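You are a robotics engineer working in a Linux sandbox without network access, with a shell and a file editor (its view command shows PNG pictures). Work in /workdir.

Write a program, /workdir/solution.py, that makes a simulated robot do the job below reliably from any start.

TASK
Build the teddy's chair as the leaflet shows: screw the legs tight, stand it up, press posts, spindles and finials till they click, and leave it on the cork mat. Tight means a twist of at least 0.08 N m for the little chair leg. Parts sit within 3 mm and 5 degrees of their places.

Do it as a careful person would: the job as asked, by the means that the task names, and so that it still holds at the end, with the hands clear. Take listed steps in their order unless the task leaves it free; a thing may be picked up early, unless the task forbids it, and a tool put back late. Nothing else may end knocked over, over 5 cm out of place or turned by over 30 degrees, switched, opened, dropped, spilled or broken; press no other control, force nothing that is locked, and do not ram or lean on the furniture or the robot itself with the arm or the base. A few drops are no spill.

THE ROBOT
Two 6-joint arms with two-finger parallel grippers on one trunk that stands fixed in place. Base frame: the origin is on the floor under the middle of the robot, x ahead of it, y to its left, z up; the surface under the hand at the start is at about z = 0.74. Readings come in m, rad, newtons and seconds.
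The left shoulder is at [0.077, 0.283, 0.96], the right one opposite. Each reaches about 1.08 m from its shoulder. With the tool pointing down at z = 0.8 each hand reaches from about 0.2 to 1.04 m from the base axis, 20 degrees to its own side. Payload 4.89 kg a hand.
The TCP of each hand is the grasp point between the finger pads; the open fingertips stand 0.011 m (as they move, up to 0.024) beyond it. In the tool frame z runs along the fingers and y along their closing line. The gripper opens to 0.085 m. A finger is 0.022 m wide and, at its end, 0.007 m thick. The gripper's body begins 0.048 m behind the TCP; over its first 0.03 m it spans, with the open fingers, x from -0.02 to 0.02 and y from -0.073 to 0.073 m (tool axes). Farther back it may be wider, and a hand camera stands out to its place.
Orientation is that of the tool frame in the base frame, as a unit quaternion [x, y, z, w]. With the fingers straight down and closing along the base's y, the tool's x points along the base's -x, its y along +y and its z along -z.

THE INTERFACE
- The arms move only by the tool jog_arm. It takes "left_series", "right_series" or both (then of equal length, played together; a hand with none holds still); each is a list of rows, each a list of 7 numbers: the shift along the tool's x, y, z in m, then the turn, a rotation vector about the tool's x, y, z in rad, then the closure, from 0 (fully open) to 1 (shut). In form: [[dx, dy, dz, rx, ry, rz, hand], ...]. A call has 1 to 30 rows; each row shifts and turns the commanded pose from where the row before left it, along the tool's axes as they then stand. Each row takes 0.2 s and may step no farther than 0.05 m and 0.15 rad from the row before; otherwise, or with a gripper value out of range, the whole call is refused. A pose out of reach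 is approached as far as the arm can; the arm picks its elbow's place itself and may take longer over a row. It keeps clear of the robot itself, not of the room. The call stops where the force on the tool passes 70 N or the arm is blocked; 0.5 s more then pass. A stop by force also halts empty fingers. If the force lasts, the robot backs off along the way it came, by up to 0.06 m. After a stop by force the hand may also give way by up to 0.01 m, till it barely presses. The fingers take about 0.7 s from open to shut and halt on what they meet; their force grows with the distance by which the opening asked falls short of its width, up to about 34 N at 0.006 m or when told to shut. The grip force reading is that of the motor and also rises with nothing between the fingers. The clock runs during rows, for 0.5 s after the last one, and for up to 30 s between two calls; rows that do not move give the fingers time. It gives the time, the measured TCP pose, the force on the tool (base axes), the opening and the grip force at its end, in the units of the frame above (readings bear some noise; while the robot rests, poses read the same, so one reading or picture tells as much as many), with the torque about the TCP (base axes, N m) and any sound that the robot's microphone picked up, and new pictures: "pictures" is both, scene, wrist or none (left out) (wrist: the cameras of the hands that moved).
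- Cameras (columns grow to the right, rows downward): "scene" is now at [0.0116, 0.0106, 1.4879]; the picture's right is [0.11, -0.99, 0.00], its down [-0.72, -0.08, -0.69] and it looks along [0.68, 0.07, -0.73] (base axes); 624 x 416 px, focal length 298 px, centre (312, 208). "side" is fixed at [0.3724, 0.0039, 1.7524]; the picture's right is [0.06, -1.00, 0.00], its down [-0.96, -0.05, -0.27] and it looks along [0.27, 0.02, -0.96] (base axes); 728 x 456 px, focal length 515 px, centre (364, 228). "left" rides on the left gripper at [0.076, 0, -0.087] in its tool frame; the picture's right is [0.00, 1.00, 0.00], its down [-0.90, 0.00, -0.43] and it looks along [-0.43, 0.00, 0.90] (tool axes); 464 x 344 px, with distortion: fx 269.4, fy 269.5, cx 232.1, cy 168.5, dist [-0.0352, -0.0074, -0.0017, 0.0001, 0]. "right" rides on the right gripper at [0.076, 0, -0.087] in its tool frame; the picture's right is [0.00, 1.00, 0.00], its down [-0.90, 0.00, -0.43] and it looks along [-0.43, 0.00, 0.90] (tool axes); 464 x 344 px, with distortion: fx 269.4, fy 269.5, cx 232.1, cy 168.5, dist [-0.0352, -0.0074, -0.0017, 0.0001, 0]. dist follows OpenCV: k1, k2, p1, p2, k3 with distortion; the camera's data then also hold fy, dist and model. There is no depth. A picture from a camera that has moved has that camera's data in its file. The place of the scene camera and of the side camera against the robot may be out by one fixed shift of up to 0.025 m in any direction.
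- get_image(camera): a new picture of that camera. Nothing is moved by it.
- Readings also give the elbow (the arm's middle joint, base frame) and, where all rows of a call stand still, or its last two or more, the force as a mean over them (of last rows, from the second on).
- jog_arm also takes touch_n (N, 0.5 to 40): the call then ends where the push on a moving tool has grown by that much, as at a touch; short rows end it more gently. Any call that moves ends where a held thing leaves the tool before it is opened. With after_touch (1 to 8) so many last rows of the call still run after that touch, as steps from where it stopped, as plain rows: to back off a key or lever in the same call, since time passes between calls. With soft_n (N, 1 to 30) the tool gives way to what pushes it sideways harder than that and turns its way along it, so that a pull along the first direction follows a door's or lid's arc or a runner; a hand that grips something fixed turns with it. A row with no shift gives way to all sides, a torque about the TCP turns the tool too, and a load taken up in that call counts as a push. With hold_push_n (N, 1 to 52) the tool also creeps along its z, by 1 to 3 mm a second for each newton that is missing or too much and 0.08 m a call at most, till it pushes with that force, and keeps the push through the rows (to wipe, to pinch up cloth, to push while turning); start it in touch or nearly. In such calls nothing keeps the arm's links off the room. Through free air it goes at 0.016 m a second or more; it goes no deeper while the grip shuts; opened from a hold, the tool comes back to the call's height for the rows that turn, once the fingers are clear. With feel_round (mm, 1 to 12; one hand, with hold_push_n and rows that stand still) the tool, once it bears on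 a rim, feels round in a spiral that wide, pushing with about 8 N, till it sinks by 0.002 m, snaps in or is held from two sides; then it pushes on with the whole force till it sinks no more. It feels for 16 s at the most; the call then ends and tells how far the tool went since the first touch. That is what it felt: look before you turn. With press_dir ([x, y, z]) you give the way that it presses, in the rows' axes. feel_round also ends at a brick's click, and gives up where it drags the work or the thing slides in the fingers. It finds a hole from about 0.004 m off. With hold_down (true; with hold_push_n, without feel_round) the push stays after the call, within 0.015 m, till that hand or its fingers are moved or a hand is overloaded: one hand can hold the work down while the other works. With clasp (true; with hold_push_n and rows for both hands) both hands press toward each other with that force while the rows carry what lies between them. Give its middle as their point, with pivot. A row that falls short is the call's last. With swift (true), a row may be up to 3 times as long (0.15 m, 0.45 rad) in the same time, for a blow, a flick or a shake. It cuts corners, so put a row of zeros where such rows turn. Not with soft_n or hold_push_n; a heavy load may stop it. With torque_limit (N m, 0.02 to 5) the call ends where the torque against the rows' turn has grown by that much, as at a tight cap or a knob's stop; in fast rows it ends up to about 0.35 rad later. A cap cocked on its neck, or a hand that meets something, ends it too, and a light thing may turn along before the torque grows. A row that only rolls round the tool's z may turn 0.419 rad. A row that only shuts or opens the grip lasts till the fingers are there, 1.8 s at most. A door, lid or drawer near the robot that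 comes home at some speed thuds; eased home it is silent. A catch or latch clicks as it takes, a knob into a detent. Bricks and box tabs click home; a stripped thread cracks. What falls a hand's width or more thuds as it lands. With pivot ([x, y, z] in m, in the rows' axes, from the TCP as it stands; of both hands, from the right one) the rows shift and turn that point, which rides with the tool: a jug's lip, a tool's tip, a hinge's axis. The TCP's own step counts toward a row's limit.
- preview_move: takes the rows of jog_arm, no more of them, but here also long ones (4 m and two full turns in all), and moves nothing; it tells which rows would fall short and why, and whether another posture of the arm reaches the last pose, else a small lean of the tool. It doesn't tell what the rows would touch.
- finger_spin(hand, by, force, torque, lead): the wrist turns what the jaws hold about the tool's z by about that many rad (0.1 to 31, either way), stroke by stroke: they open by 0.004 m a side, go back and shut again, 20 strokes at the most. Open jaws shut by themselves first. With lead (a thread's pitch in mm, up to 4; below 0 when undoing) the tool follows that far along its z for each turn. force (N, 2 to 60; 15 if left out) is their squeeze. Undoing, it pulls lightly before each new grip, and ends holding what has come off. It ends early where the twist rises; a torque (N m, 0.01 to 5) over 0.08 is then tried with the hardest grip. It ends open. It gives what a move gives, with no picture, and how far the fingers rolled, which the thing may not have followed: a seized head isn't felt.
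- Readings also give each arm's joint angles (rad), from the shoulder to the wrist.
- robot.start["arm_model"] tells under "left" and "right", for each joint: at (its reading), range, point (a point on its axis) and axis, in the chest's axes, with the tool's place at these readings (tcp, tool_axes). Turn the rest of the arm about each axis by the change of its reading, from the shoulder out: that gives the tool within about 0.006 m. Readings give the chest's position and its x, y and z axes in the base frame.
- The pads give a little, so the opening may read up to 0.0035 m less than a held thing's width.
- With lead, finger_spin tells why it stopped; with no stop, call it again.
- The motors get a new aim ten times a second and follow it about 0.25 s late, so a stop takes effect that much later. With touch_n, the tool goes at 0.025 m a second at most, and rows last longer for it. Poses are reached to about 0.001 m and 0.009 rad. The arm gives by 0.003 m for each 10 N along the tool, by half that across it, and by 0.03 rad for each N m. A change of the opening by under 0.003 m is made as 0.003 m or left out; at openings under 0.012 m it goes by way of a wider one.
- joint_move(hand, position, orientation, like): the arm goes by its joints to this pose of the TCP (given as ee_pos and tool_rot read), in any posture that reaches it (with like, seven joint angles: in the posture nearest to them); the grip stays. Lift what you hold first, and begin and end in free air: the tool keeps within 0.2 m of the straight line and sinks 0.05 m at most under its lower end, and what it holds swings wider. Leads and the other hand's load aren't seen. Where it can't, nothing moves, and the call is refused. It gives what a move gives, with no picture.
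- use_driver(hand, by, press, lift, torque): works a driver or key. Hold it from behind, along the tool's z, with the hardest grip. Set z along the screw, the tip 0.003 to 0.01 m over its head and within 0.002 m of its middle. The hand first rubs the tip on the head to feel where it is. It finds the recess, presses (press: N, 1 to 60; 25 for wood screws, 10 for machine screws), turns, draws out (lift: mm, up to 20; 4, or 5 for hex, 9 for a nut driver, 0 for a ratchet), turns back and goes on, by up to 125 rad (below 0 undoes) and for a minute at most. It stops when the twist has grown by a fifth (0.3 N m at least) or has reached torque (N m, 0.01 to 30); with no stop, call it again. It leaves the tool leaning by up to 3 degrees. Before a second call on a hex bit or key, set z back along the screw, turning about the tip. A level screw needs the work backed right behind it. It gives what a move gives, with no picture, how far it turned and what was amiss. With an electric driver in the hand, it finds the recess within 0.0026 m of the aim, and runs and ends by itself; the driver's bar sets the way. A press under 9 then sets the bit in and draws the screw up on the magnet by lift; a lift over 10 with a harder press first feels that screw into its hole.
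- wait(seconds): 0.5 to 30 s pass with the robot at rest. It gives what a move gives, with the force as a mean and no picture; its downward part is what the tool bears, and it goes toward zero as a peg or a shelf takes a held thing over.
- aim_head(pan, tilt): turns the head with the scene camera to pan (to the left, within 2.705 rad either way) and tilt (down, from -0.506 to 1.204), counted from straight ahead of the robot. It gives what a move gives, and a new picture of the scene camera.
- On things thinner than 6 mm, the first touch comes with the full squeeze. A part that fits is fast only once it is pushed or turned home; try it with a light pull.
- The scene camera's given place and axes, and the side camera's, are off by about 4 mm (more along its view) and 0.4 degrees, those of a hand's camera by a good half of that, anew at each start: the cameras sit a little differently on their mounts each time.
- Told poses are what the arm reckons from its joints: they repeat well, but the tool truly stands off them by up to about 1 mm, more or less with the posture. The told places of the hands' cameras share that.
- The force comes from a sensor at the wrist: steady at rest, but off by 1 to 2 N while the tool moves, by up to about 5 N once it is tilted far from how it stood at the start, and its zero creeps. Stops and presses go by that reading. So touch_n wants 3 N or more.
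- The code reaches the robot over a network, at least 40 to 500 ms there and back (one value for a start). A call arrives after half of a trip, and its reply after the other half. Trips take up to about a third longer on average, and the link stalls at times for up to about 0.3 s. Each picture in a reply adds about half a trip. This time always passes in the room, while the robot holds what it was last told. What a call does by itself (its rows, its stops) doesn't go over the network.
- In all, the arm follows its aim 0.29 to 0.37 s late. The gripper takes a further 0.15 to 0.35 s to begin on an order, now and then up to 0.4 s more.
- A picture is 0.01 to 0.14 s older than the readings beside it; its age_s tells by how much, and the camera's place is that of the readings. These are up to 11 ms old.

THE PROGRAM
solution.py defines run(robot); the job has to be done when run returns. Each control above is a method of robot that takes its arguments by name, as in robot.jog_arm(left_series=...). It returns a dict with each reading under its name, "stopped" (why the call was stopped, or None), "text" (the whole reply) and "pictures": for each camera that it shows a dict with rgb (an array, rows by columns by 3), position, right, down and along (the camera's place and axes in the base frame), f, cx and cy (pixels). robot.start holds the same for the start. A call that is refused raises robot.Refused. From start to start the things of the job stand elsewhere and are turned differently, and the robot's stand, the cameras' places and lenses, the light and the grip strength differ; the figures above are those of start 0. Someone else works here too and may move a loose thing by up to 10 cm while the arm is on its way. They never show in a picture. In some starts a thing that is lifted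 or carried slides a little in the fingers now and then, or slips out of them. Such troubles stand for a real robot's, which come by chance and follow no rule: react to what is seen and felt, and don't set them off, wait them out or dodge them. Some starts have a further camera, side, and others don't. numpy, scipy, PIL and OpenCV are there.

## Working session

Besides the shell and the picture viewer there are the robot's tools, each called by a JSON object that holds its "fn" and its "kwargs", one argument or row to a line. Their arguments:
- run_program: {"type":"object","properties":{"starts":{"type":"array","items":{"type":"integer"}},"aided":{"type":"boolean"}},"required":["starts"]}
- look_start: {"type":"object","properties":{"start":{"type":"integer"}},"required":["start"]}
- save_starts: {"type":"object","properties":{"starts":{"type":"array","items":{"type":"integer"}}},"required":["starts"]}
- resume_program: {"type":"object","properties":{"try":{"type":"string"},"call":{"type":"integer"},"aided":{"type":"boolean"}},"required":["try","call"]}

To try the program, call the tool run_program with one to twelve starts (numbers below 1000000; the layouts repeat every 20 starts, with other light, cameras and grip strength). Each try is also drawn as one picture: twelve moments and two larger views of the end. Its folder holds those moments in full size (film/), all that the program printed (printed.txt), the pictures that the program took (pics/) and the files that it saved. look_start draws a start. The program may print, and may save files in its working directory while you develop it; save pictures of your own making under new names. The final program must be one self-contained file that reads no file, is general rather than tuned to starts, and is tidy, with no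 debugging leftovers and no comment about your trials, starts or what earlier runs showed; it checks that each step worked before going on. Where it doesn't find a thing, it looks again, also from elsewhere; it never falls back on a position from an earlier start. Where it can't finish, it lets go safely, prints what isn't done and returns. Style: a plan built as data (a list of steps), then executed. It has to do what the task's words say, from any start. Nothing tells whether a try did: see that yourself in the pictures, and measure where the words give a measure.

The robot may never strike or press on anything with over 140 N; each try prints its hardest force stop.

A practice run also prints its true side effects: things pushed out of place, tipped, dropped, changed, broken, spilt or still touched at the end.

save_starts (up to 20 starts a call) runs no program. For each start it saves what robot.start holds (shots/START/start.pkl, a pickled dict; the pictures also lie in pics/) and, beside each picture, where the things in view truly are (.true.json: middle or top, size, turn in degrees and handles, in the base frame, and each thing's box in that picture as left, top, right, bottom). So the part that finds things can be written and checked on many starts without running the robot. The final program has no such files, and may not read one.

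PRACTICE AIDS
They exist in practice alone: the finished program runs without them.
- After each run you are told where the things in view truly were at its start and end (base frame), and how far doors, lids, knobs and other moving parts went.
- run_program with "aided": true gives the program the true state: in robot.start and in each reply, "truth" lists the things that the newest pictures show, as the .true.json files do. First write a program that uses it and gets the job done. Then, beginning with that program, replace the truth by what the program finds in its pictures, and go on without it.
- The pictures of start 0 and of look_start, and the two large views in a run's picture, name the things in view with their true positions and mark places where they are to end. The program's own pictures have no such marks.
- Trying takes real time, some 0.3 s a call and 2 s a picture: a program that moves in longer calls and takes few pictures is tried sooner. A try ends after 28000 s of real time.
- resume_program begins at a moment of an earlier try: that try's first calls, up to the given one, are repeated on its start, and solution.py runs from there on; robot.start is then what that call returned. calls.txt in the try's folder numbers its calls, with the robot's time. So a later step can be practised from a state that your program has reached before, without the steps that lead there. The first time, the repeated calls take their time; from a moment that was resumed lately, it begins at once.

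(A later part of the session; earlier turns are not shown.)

```bash
cd /workdir && sed -n 1930,2300p solution.py
```

```text
        snug = min(clearance(obstacles, line), kind.girth) - 2.5 * MM
        free_lift = self.skyline() + 20 * MM - kind.extent(frame)[0]

        @lru_cache
        def withdrawals(direction):
            paths = [np.linspace(0, 1, 9)[:, None] * (distance * np.array(direction) + HOP)
                     for distance in mm(0, 40, -40, 80, -80, 120, -120, 160, -160)]
            return [path for path in paths if clearance(obstacles, line + path[1:, None]) > snug
                    and clearance(floors, line + path[1:, None]) > -MM]

        def ways_out(arm, tool, opening):
            """Costs, withdrawals and rises on which both the hand and the part come clear."""
            level = unit(np.cross(tool.axes[:, 1], UP))
            direction = lengthwise if kind is not FINIAL and abs(lengthwise[2]) < 0.9 else level
            for path in withdrawals(tuple(direction.round(3))):
                entry = tool.shifted(path[-1])
                rise = self.descent(arm, entry, tool.origin[2] + free_lift, 7 * MM)
                leeway = clearance(obstacles, line + (path[-1] + rise[min(3, len(rise) - 1):])[:, None], kind.girth)
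                if leeway > -MM and arm.reaches(entry):
                    shifts = np.r_[path, path[-1] + rise[::3]]
                    room = arm.room(obstacles, tool, opening, shifts)
                    if room > 0 and arm.room(floors, tool, opening, shifts) >= 0:
                        yield (max(0, 12 * MM - room) / (3 * MM) + max(0, 9 * MM - leeway) / MM
                               + np.linalg.norm(path[-1] - HOP) / 0.03, path[-1], rise[-1])
                        if leeway > 9 * MM:
                            return

        best = None
        for cost, grip, width in sorted(grips_on(kind, frame), key=lambda option: option[0]):
            if cost > (best.cost if best else limit):
                break
            tool, opening = frame @ grip, width + 12 * MM
            if not hand_fits(floors + obstacles, tool, opening):
                continue
            for arm in self.free_arms():
                for toll, withdrawal, rise in ways_out(arm, tool, opening) if arm.reaches(tool) else ():
                    count = passes(kind, grip, width)
                    total = (cost + toll + arm.crossing(tool.origin) / 0.04 + 3 * count
                             + 9 * (not self.can_fit(self.other(arm) if count == 1 else arm, part)))
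                    if not best or total < best.cost:
                        best = Grasp(total, arm, grip, opening, withdrawal, rise)
        return best

    def take_up(self, part, frame, grasp):
        arm, tool = grasp.arm, frame @ grasp.grip
        entry = tool.shifted(grasp.withdrawal)
        above = entry.shifted(unit(grasp.rise) * min(45 * MM, np.linalg.norm(grasp.rise)))
        arm.aim_opening(grasp.opening)
        self.go(arm, entry.shifted(grasp.rise))
        arm.move(above)
        arm.settle(above, tolerance=MM)
        arm.dead_ends.append(tool)
        if arm.creep_to(entry) or arm.creep_to(tool, touch=3.5, pace=2 * MM):
            check(arm.tool.distance_to(tool) < 5 * MM, f"something is in the way of the {part.kind.name}")
            arm.slide(UP * 1.5 * MM, 2 * MM)
        else:
            arm.settle(tool)
        width, part.lost = arm.grip(0), True
        check(4 * MM < width < grasp.opening - 9 * MM, f"the hand did not get a good hold of the {part.kind.name}")
        arm.dead_ends.pop()
        arm.take_hold(part, frame, grasp.grip)
        arm.move(entry, pace=8 * MM)
        arm.move(entry.shifted(grasp.rise), pace=12 * MM)

    def lay_aside(self, arm):
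        """Puts what the hand holds down beside its tray, or an upright rod back into its slot."""
        part, kind = arm.load, arm.load.kind
        up = kind.nearest_side(arm.held.local(arm.held.origin - UP))
        ahead = kind.lengthwise if abs(up @ kind.lengthwise) < 0.5 else np.eye(3)[0]
        resting = Frame(axes=[ahead, np.cross(up, ahead), up])
        resting = resting.shifted(-resting(kind.shape.centre) * [1, 1, 0] - UP * kind.extent(resting)[0])
        spot = self.spare_spot(arm)
        solids, options = self.obstacles(spot.origin, [part]), []
        frames = [spot.turned("z", yaw) @ resting for yaw in (0, 180, 25, -25, 155, -155, 50, -50, 130, -130)]
        if not kind.stands and kind.is_usual(arm.held.inverse()) and arm.side == part.tray:
            frames.insert(0, self.trays[part.tray] @ part.slot)
        for frame in frames:
            tool = frame @ arm.held.inverse()
            if (arm.reaches(tool) and (kind.round or frame.tilt > 45 or arm.reaches(frame @ kind.grip))
                    and arm.room(solids, tool, arm.opening, self.descent(arm, tool)) > 3 * MM):
                options.append(tool)
        upright = Frame(spot.origin + UP * (FINGER_REACH + 10 * MM), pointing_down(arm.bearing(spot.origin)))
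        tool = options[0] if options else arm.within_reach(upright, 60 * MM)
        above = arm.within_reach(tool.raised(kind.length if arm.misses else 55 * MM))
        self.go(arm, above)
        if not arm.creep_to(tool.raised(25 * MM), touch=4):
            arm.settle(tool.raised(25 * MM), tolerance=MM)
            arm.lower_to(tool.origin[2] - 8 * MM, pace=2.5 * MM)
        part.stray = self.frame_of(part)
        self.let_go(arm, part)

    def meeting_place(self, giver, given, taking):
        """The part's frame in free air at which both hands, leaning toward each other, reach it."""
        taker, kind = self.other(giver), giver.load.kind
        down, leftward = (unit(given.axes[:, 2] + sign * taking.axes[:, 2]) for sign in (1, -1))
        leftward *= -giver.sign
        upright = Frame(axes=[np.cross(down, leftward), leftward, -down])
        upright = upright.shifted(-upright((given.origin + taking.origin) / 2))
        first, last = self.trays["left"].origin, self.mat.origin * [1, 0, 0] - mm(60, 0, 0)
        for share, yaw in itertools.product(np.linspace(0, 1, 9), (0, 20, -20, 40, -40)):
            frame = Frame.level(first + share * (last - first), yaw).at_height(self.skyline() + 0.11) @ upright
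            if (giver.reaches(frame @ given) and taker.reaches(frame @ taking, ROLL_RANGE - 35)
                    and taker.reaches((frame @ taking).backed(0.12))):
                return frame
        raise Trouble(f"the hands cannot meet to pass the {kind.name}")

    def hand_over(self, giver):
        """The other hand looks at the part in this one and takes it over, unless it sits quite otherwise."""
        part, kind, taker = giver.load, giver.load.kind, self.other(giver)
        given = giver.held.inverse()
        grip = taking_grip(kind, given, giver.opening)
        frame = self.meeting_place(giver, given, grip)
        self.go(giver, frame @ given)
        away = max(-grip.local(kind.line())[:, 2].min(), 0) + FINGER_REACH + 45 * MM
        views = []
        taker.aim_opening(FULL_OPENING)
        for yaw in (-35, 35):
            taker.travel((frame @ grip).backed(away).turned("z", yaw), 0.0)
            views.append(taker.look())
        self.examine(giver, views)
        planned, frame = frame @ grip, giver.tool @ giver.held
        grip = taking_grip(kind, giver.held.inverse(), giver.opening)
        if not grip or planned.angle_to(frame @ grip) > 15:
            return taker.back_off(70 * MM)
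        taker.aim_opening(max(kind.width, 15 * MM) + 18 * MM)
        taker.travel((frame @ grip).backed(away), 0.0)
        taker.move((frame @ grip).backed(away - 25 * MM), pace=0.015)
        taker.settle((frame @ grip).backed(away - 25 * MM))
        check(not taker.creep_to(frame @ grip), f"something is in the way of the {kind.name}")
        taker.settle(frame @ grip)
        width = taker.grip(0)
        check(4 * MM < width and (abs(width - kind.width) < 3 * MM or not kind.is_usual(grip)),
              f"the hand did not get a good hold of the {kind.name}")
        giver.load = None
        taker.take_hold(part, frame, grip)
        giver.grip(giver.opening + 14 * MM)
        giver.back_off(max(-given.local(kind.line())[:, 2].min(), 0) + 60 * MM)

    def examine(self, arm, views):
        """Finds how the part sits in this hand, from the other hand's views."""
        kind, tool = arm.load.kind, arm.tool
        fingers = [(FINGER, tool @ Frame([0, side * (arm.opening / 2 + 4 * MM), 0])) for side in (1, -1)]
        model = Model.of(kind.shape, fingers)
        pad = tool @ Frame(UP * 16 * MM)
        shifts, fits = grid(*(3 * MM + 0.35 * kind.length * kind.lengthwise), step=1.5 * MM), []
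        for swing in (12, 90):
            frames = [pad.turned("y", pitch) @ pad.inverse() @ tool @ arm.held for pitch in range(-swing, swing + 1, 3)]
            found = [search_outline(views, model, [frame], shifts @ frame.axes.T) for frame in frames]
            frame, _ = max(found, key=lambda pair: pair[1])
            fits.append(fit_outline(views, model, frame, range(5 if kind.round else 6), (2.5, 1.5, 1, 1)))
            if fits[-1].share > 0.6:
                break
        fit = max(fits, key=lambda found: found.share)
        check(fit.share > 0.4, f"the {kind.name} is not seen well in the hand")
        arm.held = tool.inverse() @ fit.frame


# ---------------------------------------------------------------- fitting a part

STROKE, SLOW_STROKE = 2.8, 1.3
THREAD_TURN, FREE_TURN, THREAD_DEPTH = 25.1, 24.3, 4 * MM
TIGHT_TWIST = 0.13
SNAP_DEPTH = 2 * MM


class Fitter(Handler):
    """Puts parts on the chair."""

    def tool_at_home(self, part):
        return self.seat @ part.home @ self.arms[part.hand].held.inverse()

    def follow_load(self, arm, view):
        """Sees how the part now sits in the fingers."""
        kind, frame = arm.load.kind, view.tool @ arm.held
        if kind is LEG:
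            fit = fit_outline([view], Model.of(LEG_COLLAR_SHAPE), frame, SHIFT, (2.5, 1.5, 1))
            frame = fit.frame if fit.share > 0.5 else frame
        elif not kind.round:
            model = Model.of(kind.shape)
            frame, _ = search_outline([view], model, [frame], grid(24 * MM, 0, 0, step=MM) @ frame.axes.T)
            fit = fit_outline([view], model, frame, (0, 1, 4, 5), (3, 1.5, 1))
            if fit.share < 0.45:
                arm.misses += 1
                raise Trouble(f"the {kind.name} does not sit well in the hand")
            if kind is ARMREST:
                frame = fit_outline([view], Model.of(kind.shape, groups=slice(2, 4)), fit.frame, SHIFT, (1, 0.8)).frame
            else:
                slide = (view.tool @ arm.held).local(fit.frame.origin) * [1, 0, 0]
                frame = view.tool @ arm.held @ Frame(slide * (abs(slide[0]) > 1.5 * MM))
        arm.held = view.tool.inverse() @ frame

    def bring(self, part):
        """Holds the part a little over its place, with both freshly seen; gives the force in free air."""
        arm, kind = self.arms[part.hand], part.kind
        for _ in range(2):
            self.carry(arm, arm.within_reach(self.tool_at_home(part).raised(kind.lead + kind.slack)))
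            view = arm.look()
            self.follow_load(arm, view)
            if self.follow_seat(arm, view):
                break
        else:
            raise Trouble("the seat is not seen well enough")
        free, above = arm.reading("force")[2], self.tool_at_home(part).raised(kind.lead + 5 * MM)
        arm.move(arm.within_reach(above.raised(kind.slack - 8 * MM)), pace=0.02)
        if not arm.creep_to(above, touch=4, pace=2.5 * MM):
            arm.settle(above, arm.held.origin, 0.35 * MM if kind is LEG else 0.6 * MM, tries=8)
        return free

    def set_in(self, part, rest):
        """Brings the part and lowers it until it rests about so high over its place, or clicks."""
        arm, clicks = self.arms[part.hand], self.body.clicks
        free = self.bring(part)
        home = self.tool_at_home(part).origin[2]

        def is_in():
            return self.body.clicks > clicks or touched and arm.tool.origin[2] < home + rest + 2.5 * MM

        touched = arm.reading("force")[2] > free + 4 or arm.lower_to(home - 3 * MM)
        if arm.misses and touched and not is_in() and arm.tool.origin[2] < home + part.kind.lead + 3 * MM:
            arm.play([arm.row()] * 6, hold_push_n=8, feel_round=3)
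        if not is_in():
            self.gauge(part)
            raise Trouble(f"the {part.kind.name} did not go in")
        return free

    def gauge(self, part):
        """Touches down beside the part's place, to feel how far it sticks out of the fingers."""
        arm, kind = self.arms[part.hand], part.kind
        home = self.tool_at_home(part)
        if kind.round:
            aside = self.seat.axes @ unit(part.home.origin * ([0, -1, 0] if kind is FINIAL else [-1, -1, 0]))
            contact = home.origin[2] - kind.shape.bottom
        else:
            aside, contact = (self.seat @ part.home).axes[:, 0], home.origin[2] + kind.lead
        arm.slide(UP * (max(contact - arm.tool.origin[2], 0) + 20 * MM), 4 * MM)
        arm.slide(aside * (30 if kind is FINIAL else 14) * MM, 6 * MM)
        if arm.lower_to(home.origin[2] - 12 * MM):
            slide = arm.tool.origin[2] - contact
            if abs(slide) > 1.5 * MM:
                arm.held = arm.held.raised(slide)

    def take_by_leg(self, arm, leg, yaw):
        """Grips a leg of the upturned chair, with the tool so turned against the seat."""
        grip = Frame(leg.home(LEG.grip.origin), pointing_down(yaw))
        arm.aim_opening(45 * MM)
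        view = self.look_from(arm, arm.within_reach((self.seat @ grip).raised(85 * MM)))
        check(self.follow_seat(arm, view), "the seat has moved")
        arm.move((self.seat @ grip).raised(70 * MM), pace=0.025)
        check(not arm.creep_to(self.seat @ grip, touch=6), "something is in the way of a leg")
        arm.settle(self.seat @ grip)
        return abs(arm.grip(0) - LEG.width) < 2.5 * MM

    def screw_in(self, part):
        """Turns a leg in, stroke by stroke and the last of it slowly, until the twist stops the hand."""
        self.fetch(part)
        arm = self.arms[part.hand]
        if part.fitted:
            held = self.take_by_leg(arm, part, 0)
        else:
            self.set_in(part, THREAD_DEPTH)
            part.fitted, part.turned, arm.load, held = True, 0.0, None, True
        home = self.seat @ part.home @ LEG.grip
        for _ in range(10):
            if not held:
                part.stray, part.fitted, part.lost = self.frame_of(part), False, True
                raise Trouble("a leg did not stay in its hole")
            start = arm.roll
            fast = np.clip(FREE_TURN - part.turned, 0, abs(STROKE - start))
            slow = min(abs(STROKE - start) - fast, SLOW_STROKE)
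            stopped = arm.play(arm.rolling(fast) + arm.rolling(slow, 0.08), hold_push_n=9,
                               torque_limit=TIGHT_TWIST)["stopped"]
            part.turned += arm.roll - start
            if stopped and arm.tool.origin[2] < home.origin[2] + 2 * MM:
                if part.turned > FREE_TURN + 0.5 or not fast:
                    return self.let_go(arm, part)
                part.turned = max(part.turned, FREE_TURN)
            arm.grip(30 * MM)
            arm.play([arm.row()] + arm.rolling(-STROKE - arm.roll))
            rise = THREAD_DEPTH * max(0, 1 - part.turned / THREAD_TURN)
            arm.settle(Frame(home.origin + UP * rise, pointing_down(arm.tool.yaw)))
            held = abs(arm.grip(0) - LEG.width) < 2.5 * MM
        raise Trouble("a leg did not come tight")

    def press_in(self, part):
        """Presses the part until it clicks: by the grip, then with shut fingers on its top."""
        self.fetch(part)
        arm, clicks = self.arms[part.hand], self.body.clicks
        if not part.fitted:
            free = self.set_in(part, SNAP_DEPTH)
            self.press(arm, (13, 21), clicks, free)
            part.fitted = True
            self.let_go(arm, part)
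        if self.body.clicks == clicks:
            top = part.home @ part.kind.grip.at_height(part.kind.shape.top + FINGER_REACH)
            arm.aim_opening(40 * MM)
            view = self.look_from(arm, arm.within_reach((self.seat @ top).raised(16 * MM)))
            check(self.follow_seat(arm, view), "the chair has moved")
            top = self.seat @ top
            arm.grip(0)
            arm.move(top.raised(8 * MM))
            arm.settle(top.raised(8 * MM))
            free = arm.reading("force")[2]
            if not arm.lower_to(top.origin[2] - 4 * MM):
                part.stray, part.fitted, part.lost = self.frame_of(part), False, True
                raise Trouble(f"the {part.kind.name} is not in its place")
            self.press(arm, (25, 33, 42, 52), clicks, free)
            arm.slide(UP * 20 * MM, 10 * MM)
        check(self.body.clicks > clicks, f"the {part.kind.name} did not click")

    def press(self, arm, forces, clicks, free):
        for force in forces:
            if self.body.clicks > clicks:
                break
            arm.push(force)
        arm.ease_off(free)

    def thread_on(self, part):
        """Lowers an armrest over its back post, aiming through its hole, and onto its arm post."""
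        self.fetch(part)
        if part.fitted:
            return
        arm = self.arms[part.hand]
        self.bring(part)
        post = self.seat @ part.home @ Frame(BIG_HOLE - UP * ARMREST_HEIGHT)

        def over(height, aside=(0, 0)):
            return post @ Frame([*aside, height] - BIG_HOLE) @ arm.held.inverse()

        def height():
            return post.local(arm.tool(hole))[2]

        hole = arm.held(BIG_HOLE)
        arm.lower_to(over(140 * MM).origin[2], touch=3)
        view = arm.look()
        self.follow_load(arm, view)
        hole = arm.held(BIG_HOLE)
        peg = Model.of(POST_HEAD_SHAPE, [(ARMREST_SHAPE, view.tool @ arm.held)])
        fit = fit_outline([view], peg, post, SHIFT, (1.5, 1, 0.8))
        if fit.share > 0.6 and post.distance_to(fit.frame) < 1.5 * MM:
            post = fit.frame
        arm.lower_to(over(RAIL_HEIGHT + 3 * MM).origin[2], touch=3)
        angles = np.radians(np.arange(0, 360, 60))
        for aside in [(0, 0), (0, 0), *0.6 * MM * np.c_[np.cos(angles), np.sin(angles)]]:
            arm.settle(over(RAIL_HEIGHT + 2.5 * MM, aside), hole, 0.25 * MM, tries=10)
            free, blocked = arm.upward_force(), False
            while height() > RAIL_HEIGHT - 2.5 * MM and not blocked:
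                blocked = arm.upward_force(0.8 * MM) - free > 1.2
            if not blocked:
                break
            arm.slide(UP * 2.5 * MM, 3 * MM)
        for _ in range(0 if blocked else 3):
            arm.lower_to(over(ARMREST_HEIGHT - 3 * MM).origin[2], touch=3, pace=2 * MM)
            if height() < ARMREST_HEIGHT + 2 * MM:
                break
        else:
            self.gauge(part)
            raise Trouble("an armrest did not go down onto its posts")
        self.press(arm, (8,), self.body.clicks, free)
        part.fitted = True
        self.let_go(arm, part)

    def lay_on(self, part):
        """Sets the top rail onto the posts and spindles."""
        self.fetch(part)
        if part.fitted:
            return
        arm = self.arms[part.hand]
        free = self.set_in(part, 0.0)
        self.press(arm, (10,), self.body.clicks, free)
        part.fitted = True
        self.let_go(arm, part)
```

```bash
cd /workdir && sed -n 2300,2480p solution.py
```

```text
        self.let_go(arm, part)


# ---------------------------------------------------------------- moving the whole chair

ELBOW_UP = [0.0, 0.0, 0.0, 1.8, 1.8, 1.57, 0.0]
HAND_LEVEL = [0.0, 0.0, 0.0, 2.0, 0.4, -1.57, 1.57]
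LEVEL_STATION = np.array([0.55, 0.35, PARKING_HEIGHT])
SEAT_EDGE = mm(45, 0, -9)


class Job(Fitter):
    """Moves and turns the chair, looks it over, and puts things right after trouble."""

    def draw_near(self):
        """Brings the seat nearer where the left arm could not work at all of its holes."""
        arm, place = self.left, self.seat
        far = min(self.parts[:4], key=lambda leg: arm.spare_reach(place(leg.home.origin)))
        hover = place @ far.home @ LEG.grip.raised(LEG.lead + 25 * MM)
        shift = arm.within_reach(hover, 12 * MM).origin - hover.origin
        if np.linalg.norm(shift) < 3 * MM:
            return
        check(self.take_by_leg(arm, self.parts[0], 40), "the hand did not get a good hold of a leg")
        self.carry_chair(arm, self.seat.shifted(shift), 8 * MM)
        self.release_chair(arm)

    def lift_by_leg(self, hanging):
        """The right hand takes the upturned chair by a front leg and brings it to this frame."""
        arm, options = self.right, []
        for leg, side, change in itertools.product(self.parts[0:3:2], (90, -90), (0, -360)):
            yaw = np.degrees(np.arctan2(*leg.home.origin[1::-1])) + side
            change += (hanging.yaw - self.seat.yaw) % 360
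            grip = Frame(leg.home(LEG.grip.origin), pointing_down(yaw))
            start, end = (arm.posture(seat @ grip) for seat in (self.seat, hanging))
            twists = start.twist, start.twist + change + wrap(end.twist - start.twist - change)
            options.append((np.abs(twists).max() + 180 * (min(start.spare, end.spare) < 10 * MM), leg, yaw, change))
        _, leg, yaw, change = min(options, key=lambda option: option[0])
        check(self.take_by_leg(arm, leg, yaw), "the hand did not get a good hold of a leg")
        self.left.swing_to(Frame(LEVEL_STATION, pointing_down(-20, 90) @ turn("z", 90)), HAND_LEVEL)
        self.lift_chair(arm, 30 * MM)
        start = self.seat.at_height(hanging.origin[2])
        arm.move(*[Frame.level(start.origin + share * (hanging.origin - start.origin), start.yaw + share * change)
                   @ arm.held.inverse() for share in np.linspace(0, 1, 7)], pace=0.025)

    def stand_up(self):
        """The right hand lifts the chair by a leg; the left takes the seat's edge and turns it over."""
        left, right = self.left, self.right
        if not self.standing:
            self.find_place()
            chair, hanging = self.place, self.place.at_height(0.88)
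            self.lift_by_leg(hanging)
            edge = Frame(hanging(SEAT_EDGE), pointing_down(chair.yaw - 180, 90) @ turn("z", 90))
            left.aim_opening(60 * MM)
            left.move(edge.backed(0.1).at_height(PARKING_HEIGHT), edge.backed(0.1))
            check(not right.is_empty, "the right hand lost the chair")
            left.move(edge, pace=0.02)
            check(abs(left.grip(0) - SEAT_THICKNESS) < 2.5 * MM, "the left hand did not get hold of the seat")
            left.has_chair, left.held, right.has_chair = True, edge.inverse() @ hanging @ OTHER_FACE, False
            right.grip(45 * MM)
            right.back_off(80 * MM)
            self.park(right)
            left.move(edge.at_height(0.93), pace=0.02)
            left.play([left.row(spin=(0, 0, np.pi / 20))] * 20)
            above = (chair @ left.held.inverse()).raised(10 * MM)
            left.move(above, pace=0.02)
            left.settle(above, tolerance=MM)
            self.standing = True
            self.lower_chair(left, chair)
            self.release_chair(left)
            self.swing_upright(left)
        self.find_seat(right)

    def swing_upright(self, arm):
        """Brings the level hand back to its usual posture."""
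        rolled = 90 * np.sign(arm.tool.axes[2, 1] * (pointing_down(0, 90) @ turn("z", 90))[2, 1])
        arm.move(arm.tool.at_height(max(PARKING_HEIGHT, self.skyline() + 0.1)),
                 Frame(LEVEL_STATION, pointing_down(-20, 90) @ turn("z", rolled)))
        arm.swing_to(Frame([0.5, 0.5, PARKING_HEIGHT], pointing_down()), ELBOW_UP)

    def inspect(self):
        """Sees that the chair stands well within the mat's edges, and takes the hands clear."""
        self.follow_seat(self.left, self.view_seat(self.left))
        self.find_place()
        if self.border(self.seat)[0] < 8 * MM:
            self.put_chair_back()
            self.follow_seat(self.left, self.view_seat(self.left))
        self.park(self.left)
        self.park(self.right)
        check(self.border(self.seat)[0] > 0, "the chair does not stand on the mat")

    def recover(self):
        """Takes stock after trouble and gets the hands clear; a chair held at rest stays held."""
        for arm in sorted(self.arms.values(), key=lambda arm: bool(arm.load or arm.has_chair)):
            arm.rest()
            arm.misses += 1
            if arm.load and arm.is_empty:
                arm.load.stray, arm.load.lost, arm.load = self.frame_of(arm.load), True, None
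            if arm.has_chair:
                chair = arm.tool @ arm.held
                if self.standing and not (arm.is_empty or arm.is_flipped) and chair.distance_to(self.seat) < 8 * MM:
                    continue
                self.seat = Frame.level(chair.origin, chair.yaw).at_height(self.seat.origin[2])
                if not arm.is_empty:
                    arm.lower_to(TABLE, pace=3 * MM)
                arm.has_chair = False
            self.withdraw(arm)

    def withdraw(self, arm):
        if not arm.load and arm.closure > 0.99:
            arm.grip(arm.opening + 14 * MM)
        if arm.is_flipped:
            arm.back_off(90 * MM)
            self.swing_upright(arm)
        elif not arm.load and arm.tool.tilt < 170:
            arm.back_off(70 * MM)
        if self.seat and self.clear_height(arm) > arm.tool.origin[2]:
            arm.move(arm.tool.raised(20 * MM), arm.within_reach(arm.tool.at_height(self.clear_height(arm))), pace=0.015)

    def stand_down(self):
        """Puts down whatever the hands have, and takes them clear."""
        for arm in self.arms.values():
            if arm.load:
                self.lay_aside(arm)
        if self.chair_holder():
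            self.put_chair_back()
        for arm in self.arms.values():
            self.park(arm)


# ---------------------------------------------------------------- the plan

Step = namedtuple("Step", "name action arguments")
ATTEMPTS = 15


def make_plan(job):
    ways = {LEG: ("screw in", job.screw_in), ARMREST: ("put on", job.thread_on), RAIL: ("put on", job.lay_on)}
    fitting = []
    for number, part in enumerate(job.parts, 1):
        verb, action = ways.get(part.kind, ("press in", job.press_in))
        fitting.append(Step(f"{verb} part {number} ({part.kind.name})", action, (part,)))
    return [
        Step("find the mat and the trays", job.survey, ()),
        Step("set up the right camera", job.calibrate, ("right",)),
        Step("find the right tray", job.find_tray, ("right",)),
        Step("set up the left camera", job.calibrate, ("left",)),
        Step("find the left tray", job.find_tray, ("left",)),
        fitting[0],
        Step("bring the seat within reach", job.draw_near, ()),
        *fitting[1:4],
        Step("stand the chair up", job.stand_up, ()),
        *fitting[4:],
        Step("look the chair over", job.inspect, ()),
    ]


def carry_out(job, step, troubled=False):
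    """Tries the step until it has worked; tells whether it did."""
    for arm in job.arms.values():
        arm.dead_ends = []
    for _ in range(ATTEMPTS):
        try:
            if troubled:
                job.recover()
            step.action(*step.arguments)
            return True
        except Trouble as trouble:
            troubled = True
            print(f"{step.name}: {trouble}")
    return False


def run(robot):
    job = Job(robot)
    plan = make_plan(job)
    for index, step in enumerate(plan):
        if not carry_out(job, step):
            carry_out(job, Step("let go", job.stand_down, ()), troubled=True)
            print("Not done:", "; ".join(step.name for step in plan[index:]))
            return
    print("The chair is built and stands on the mat.")
```

```bash
cd /workdir && cp solution.py tmp/clean_053.py && md5sum solution.py
```

```text
1e735c29d4f092d66e75d5fbe53ea831  solution.py
```

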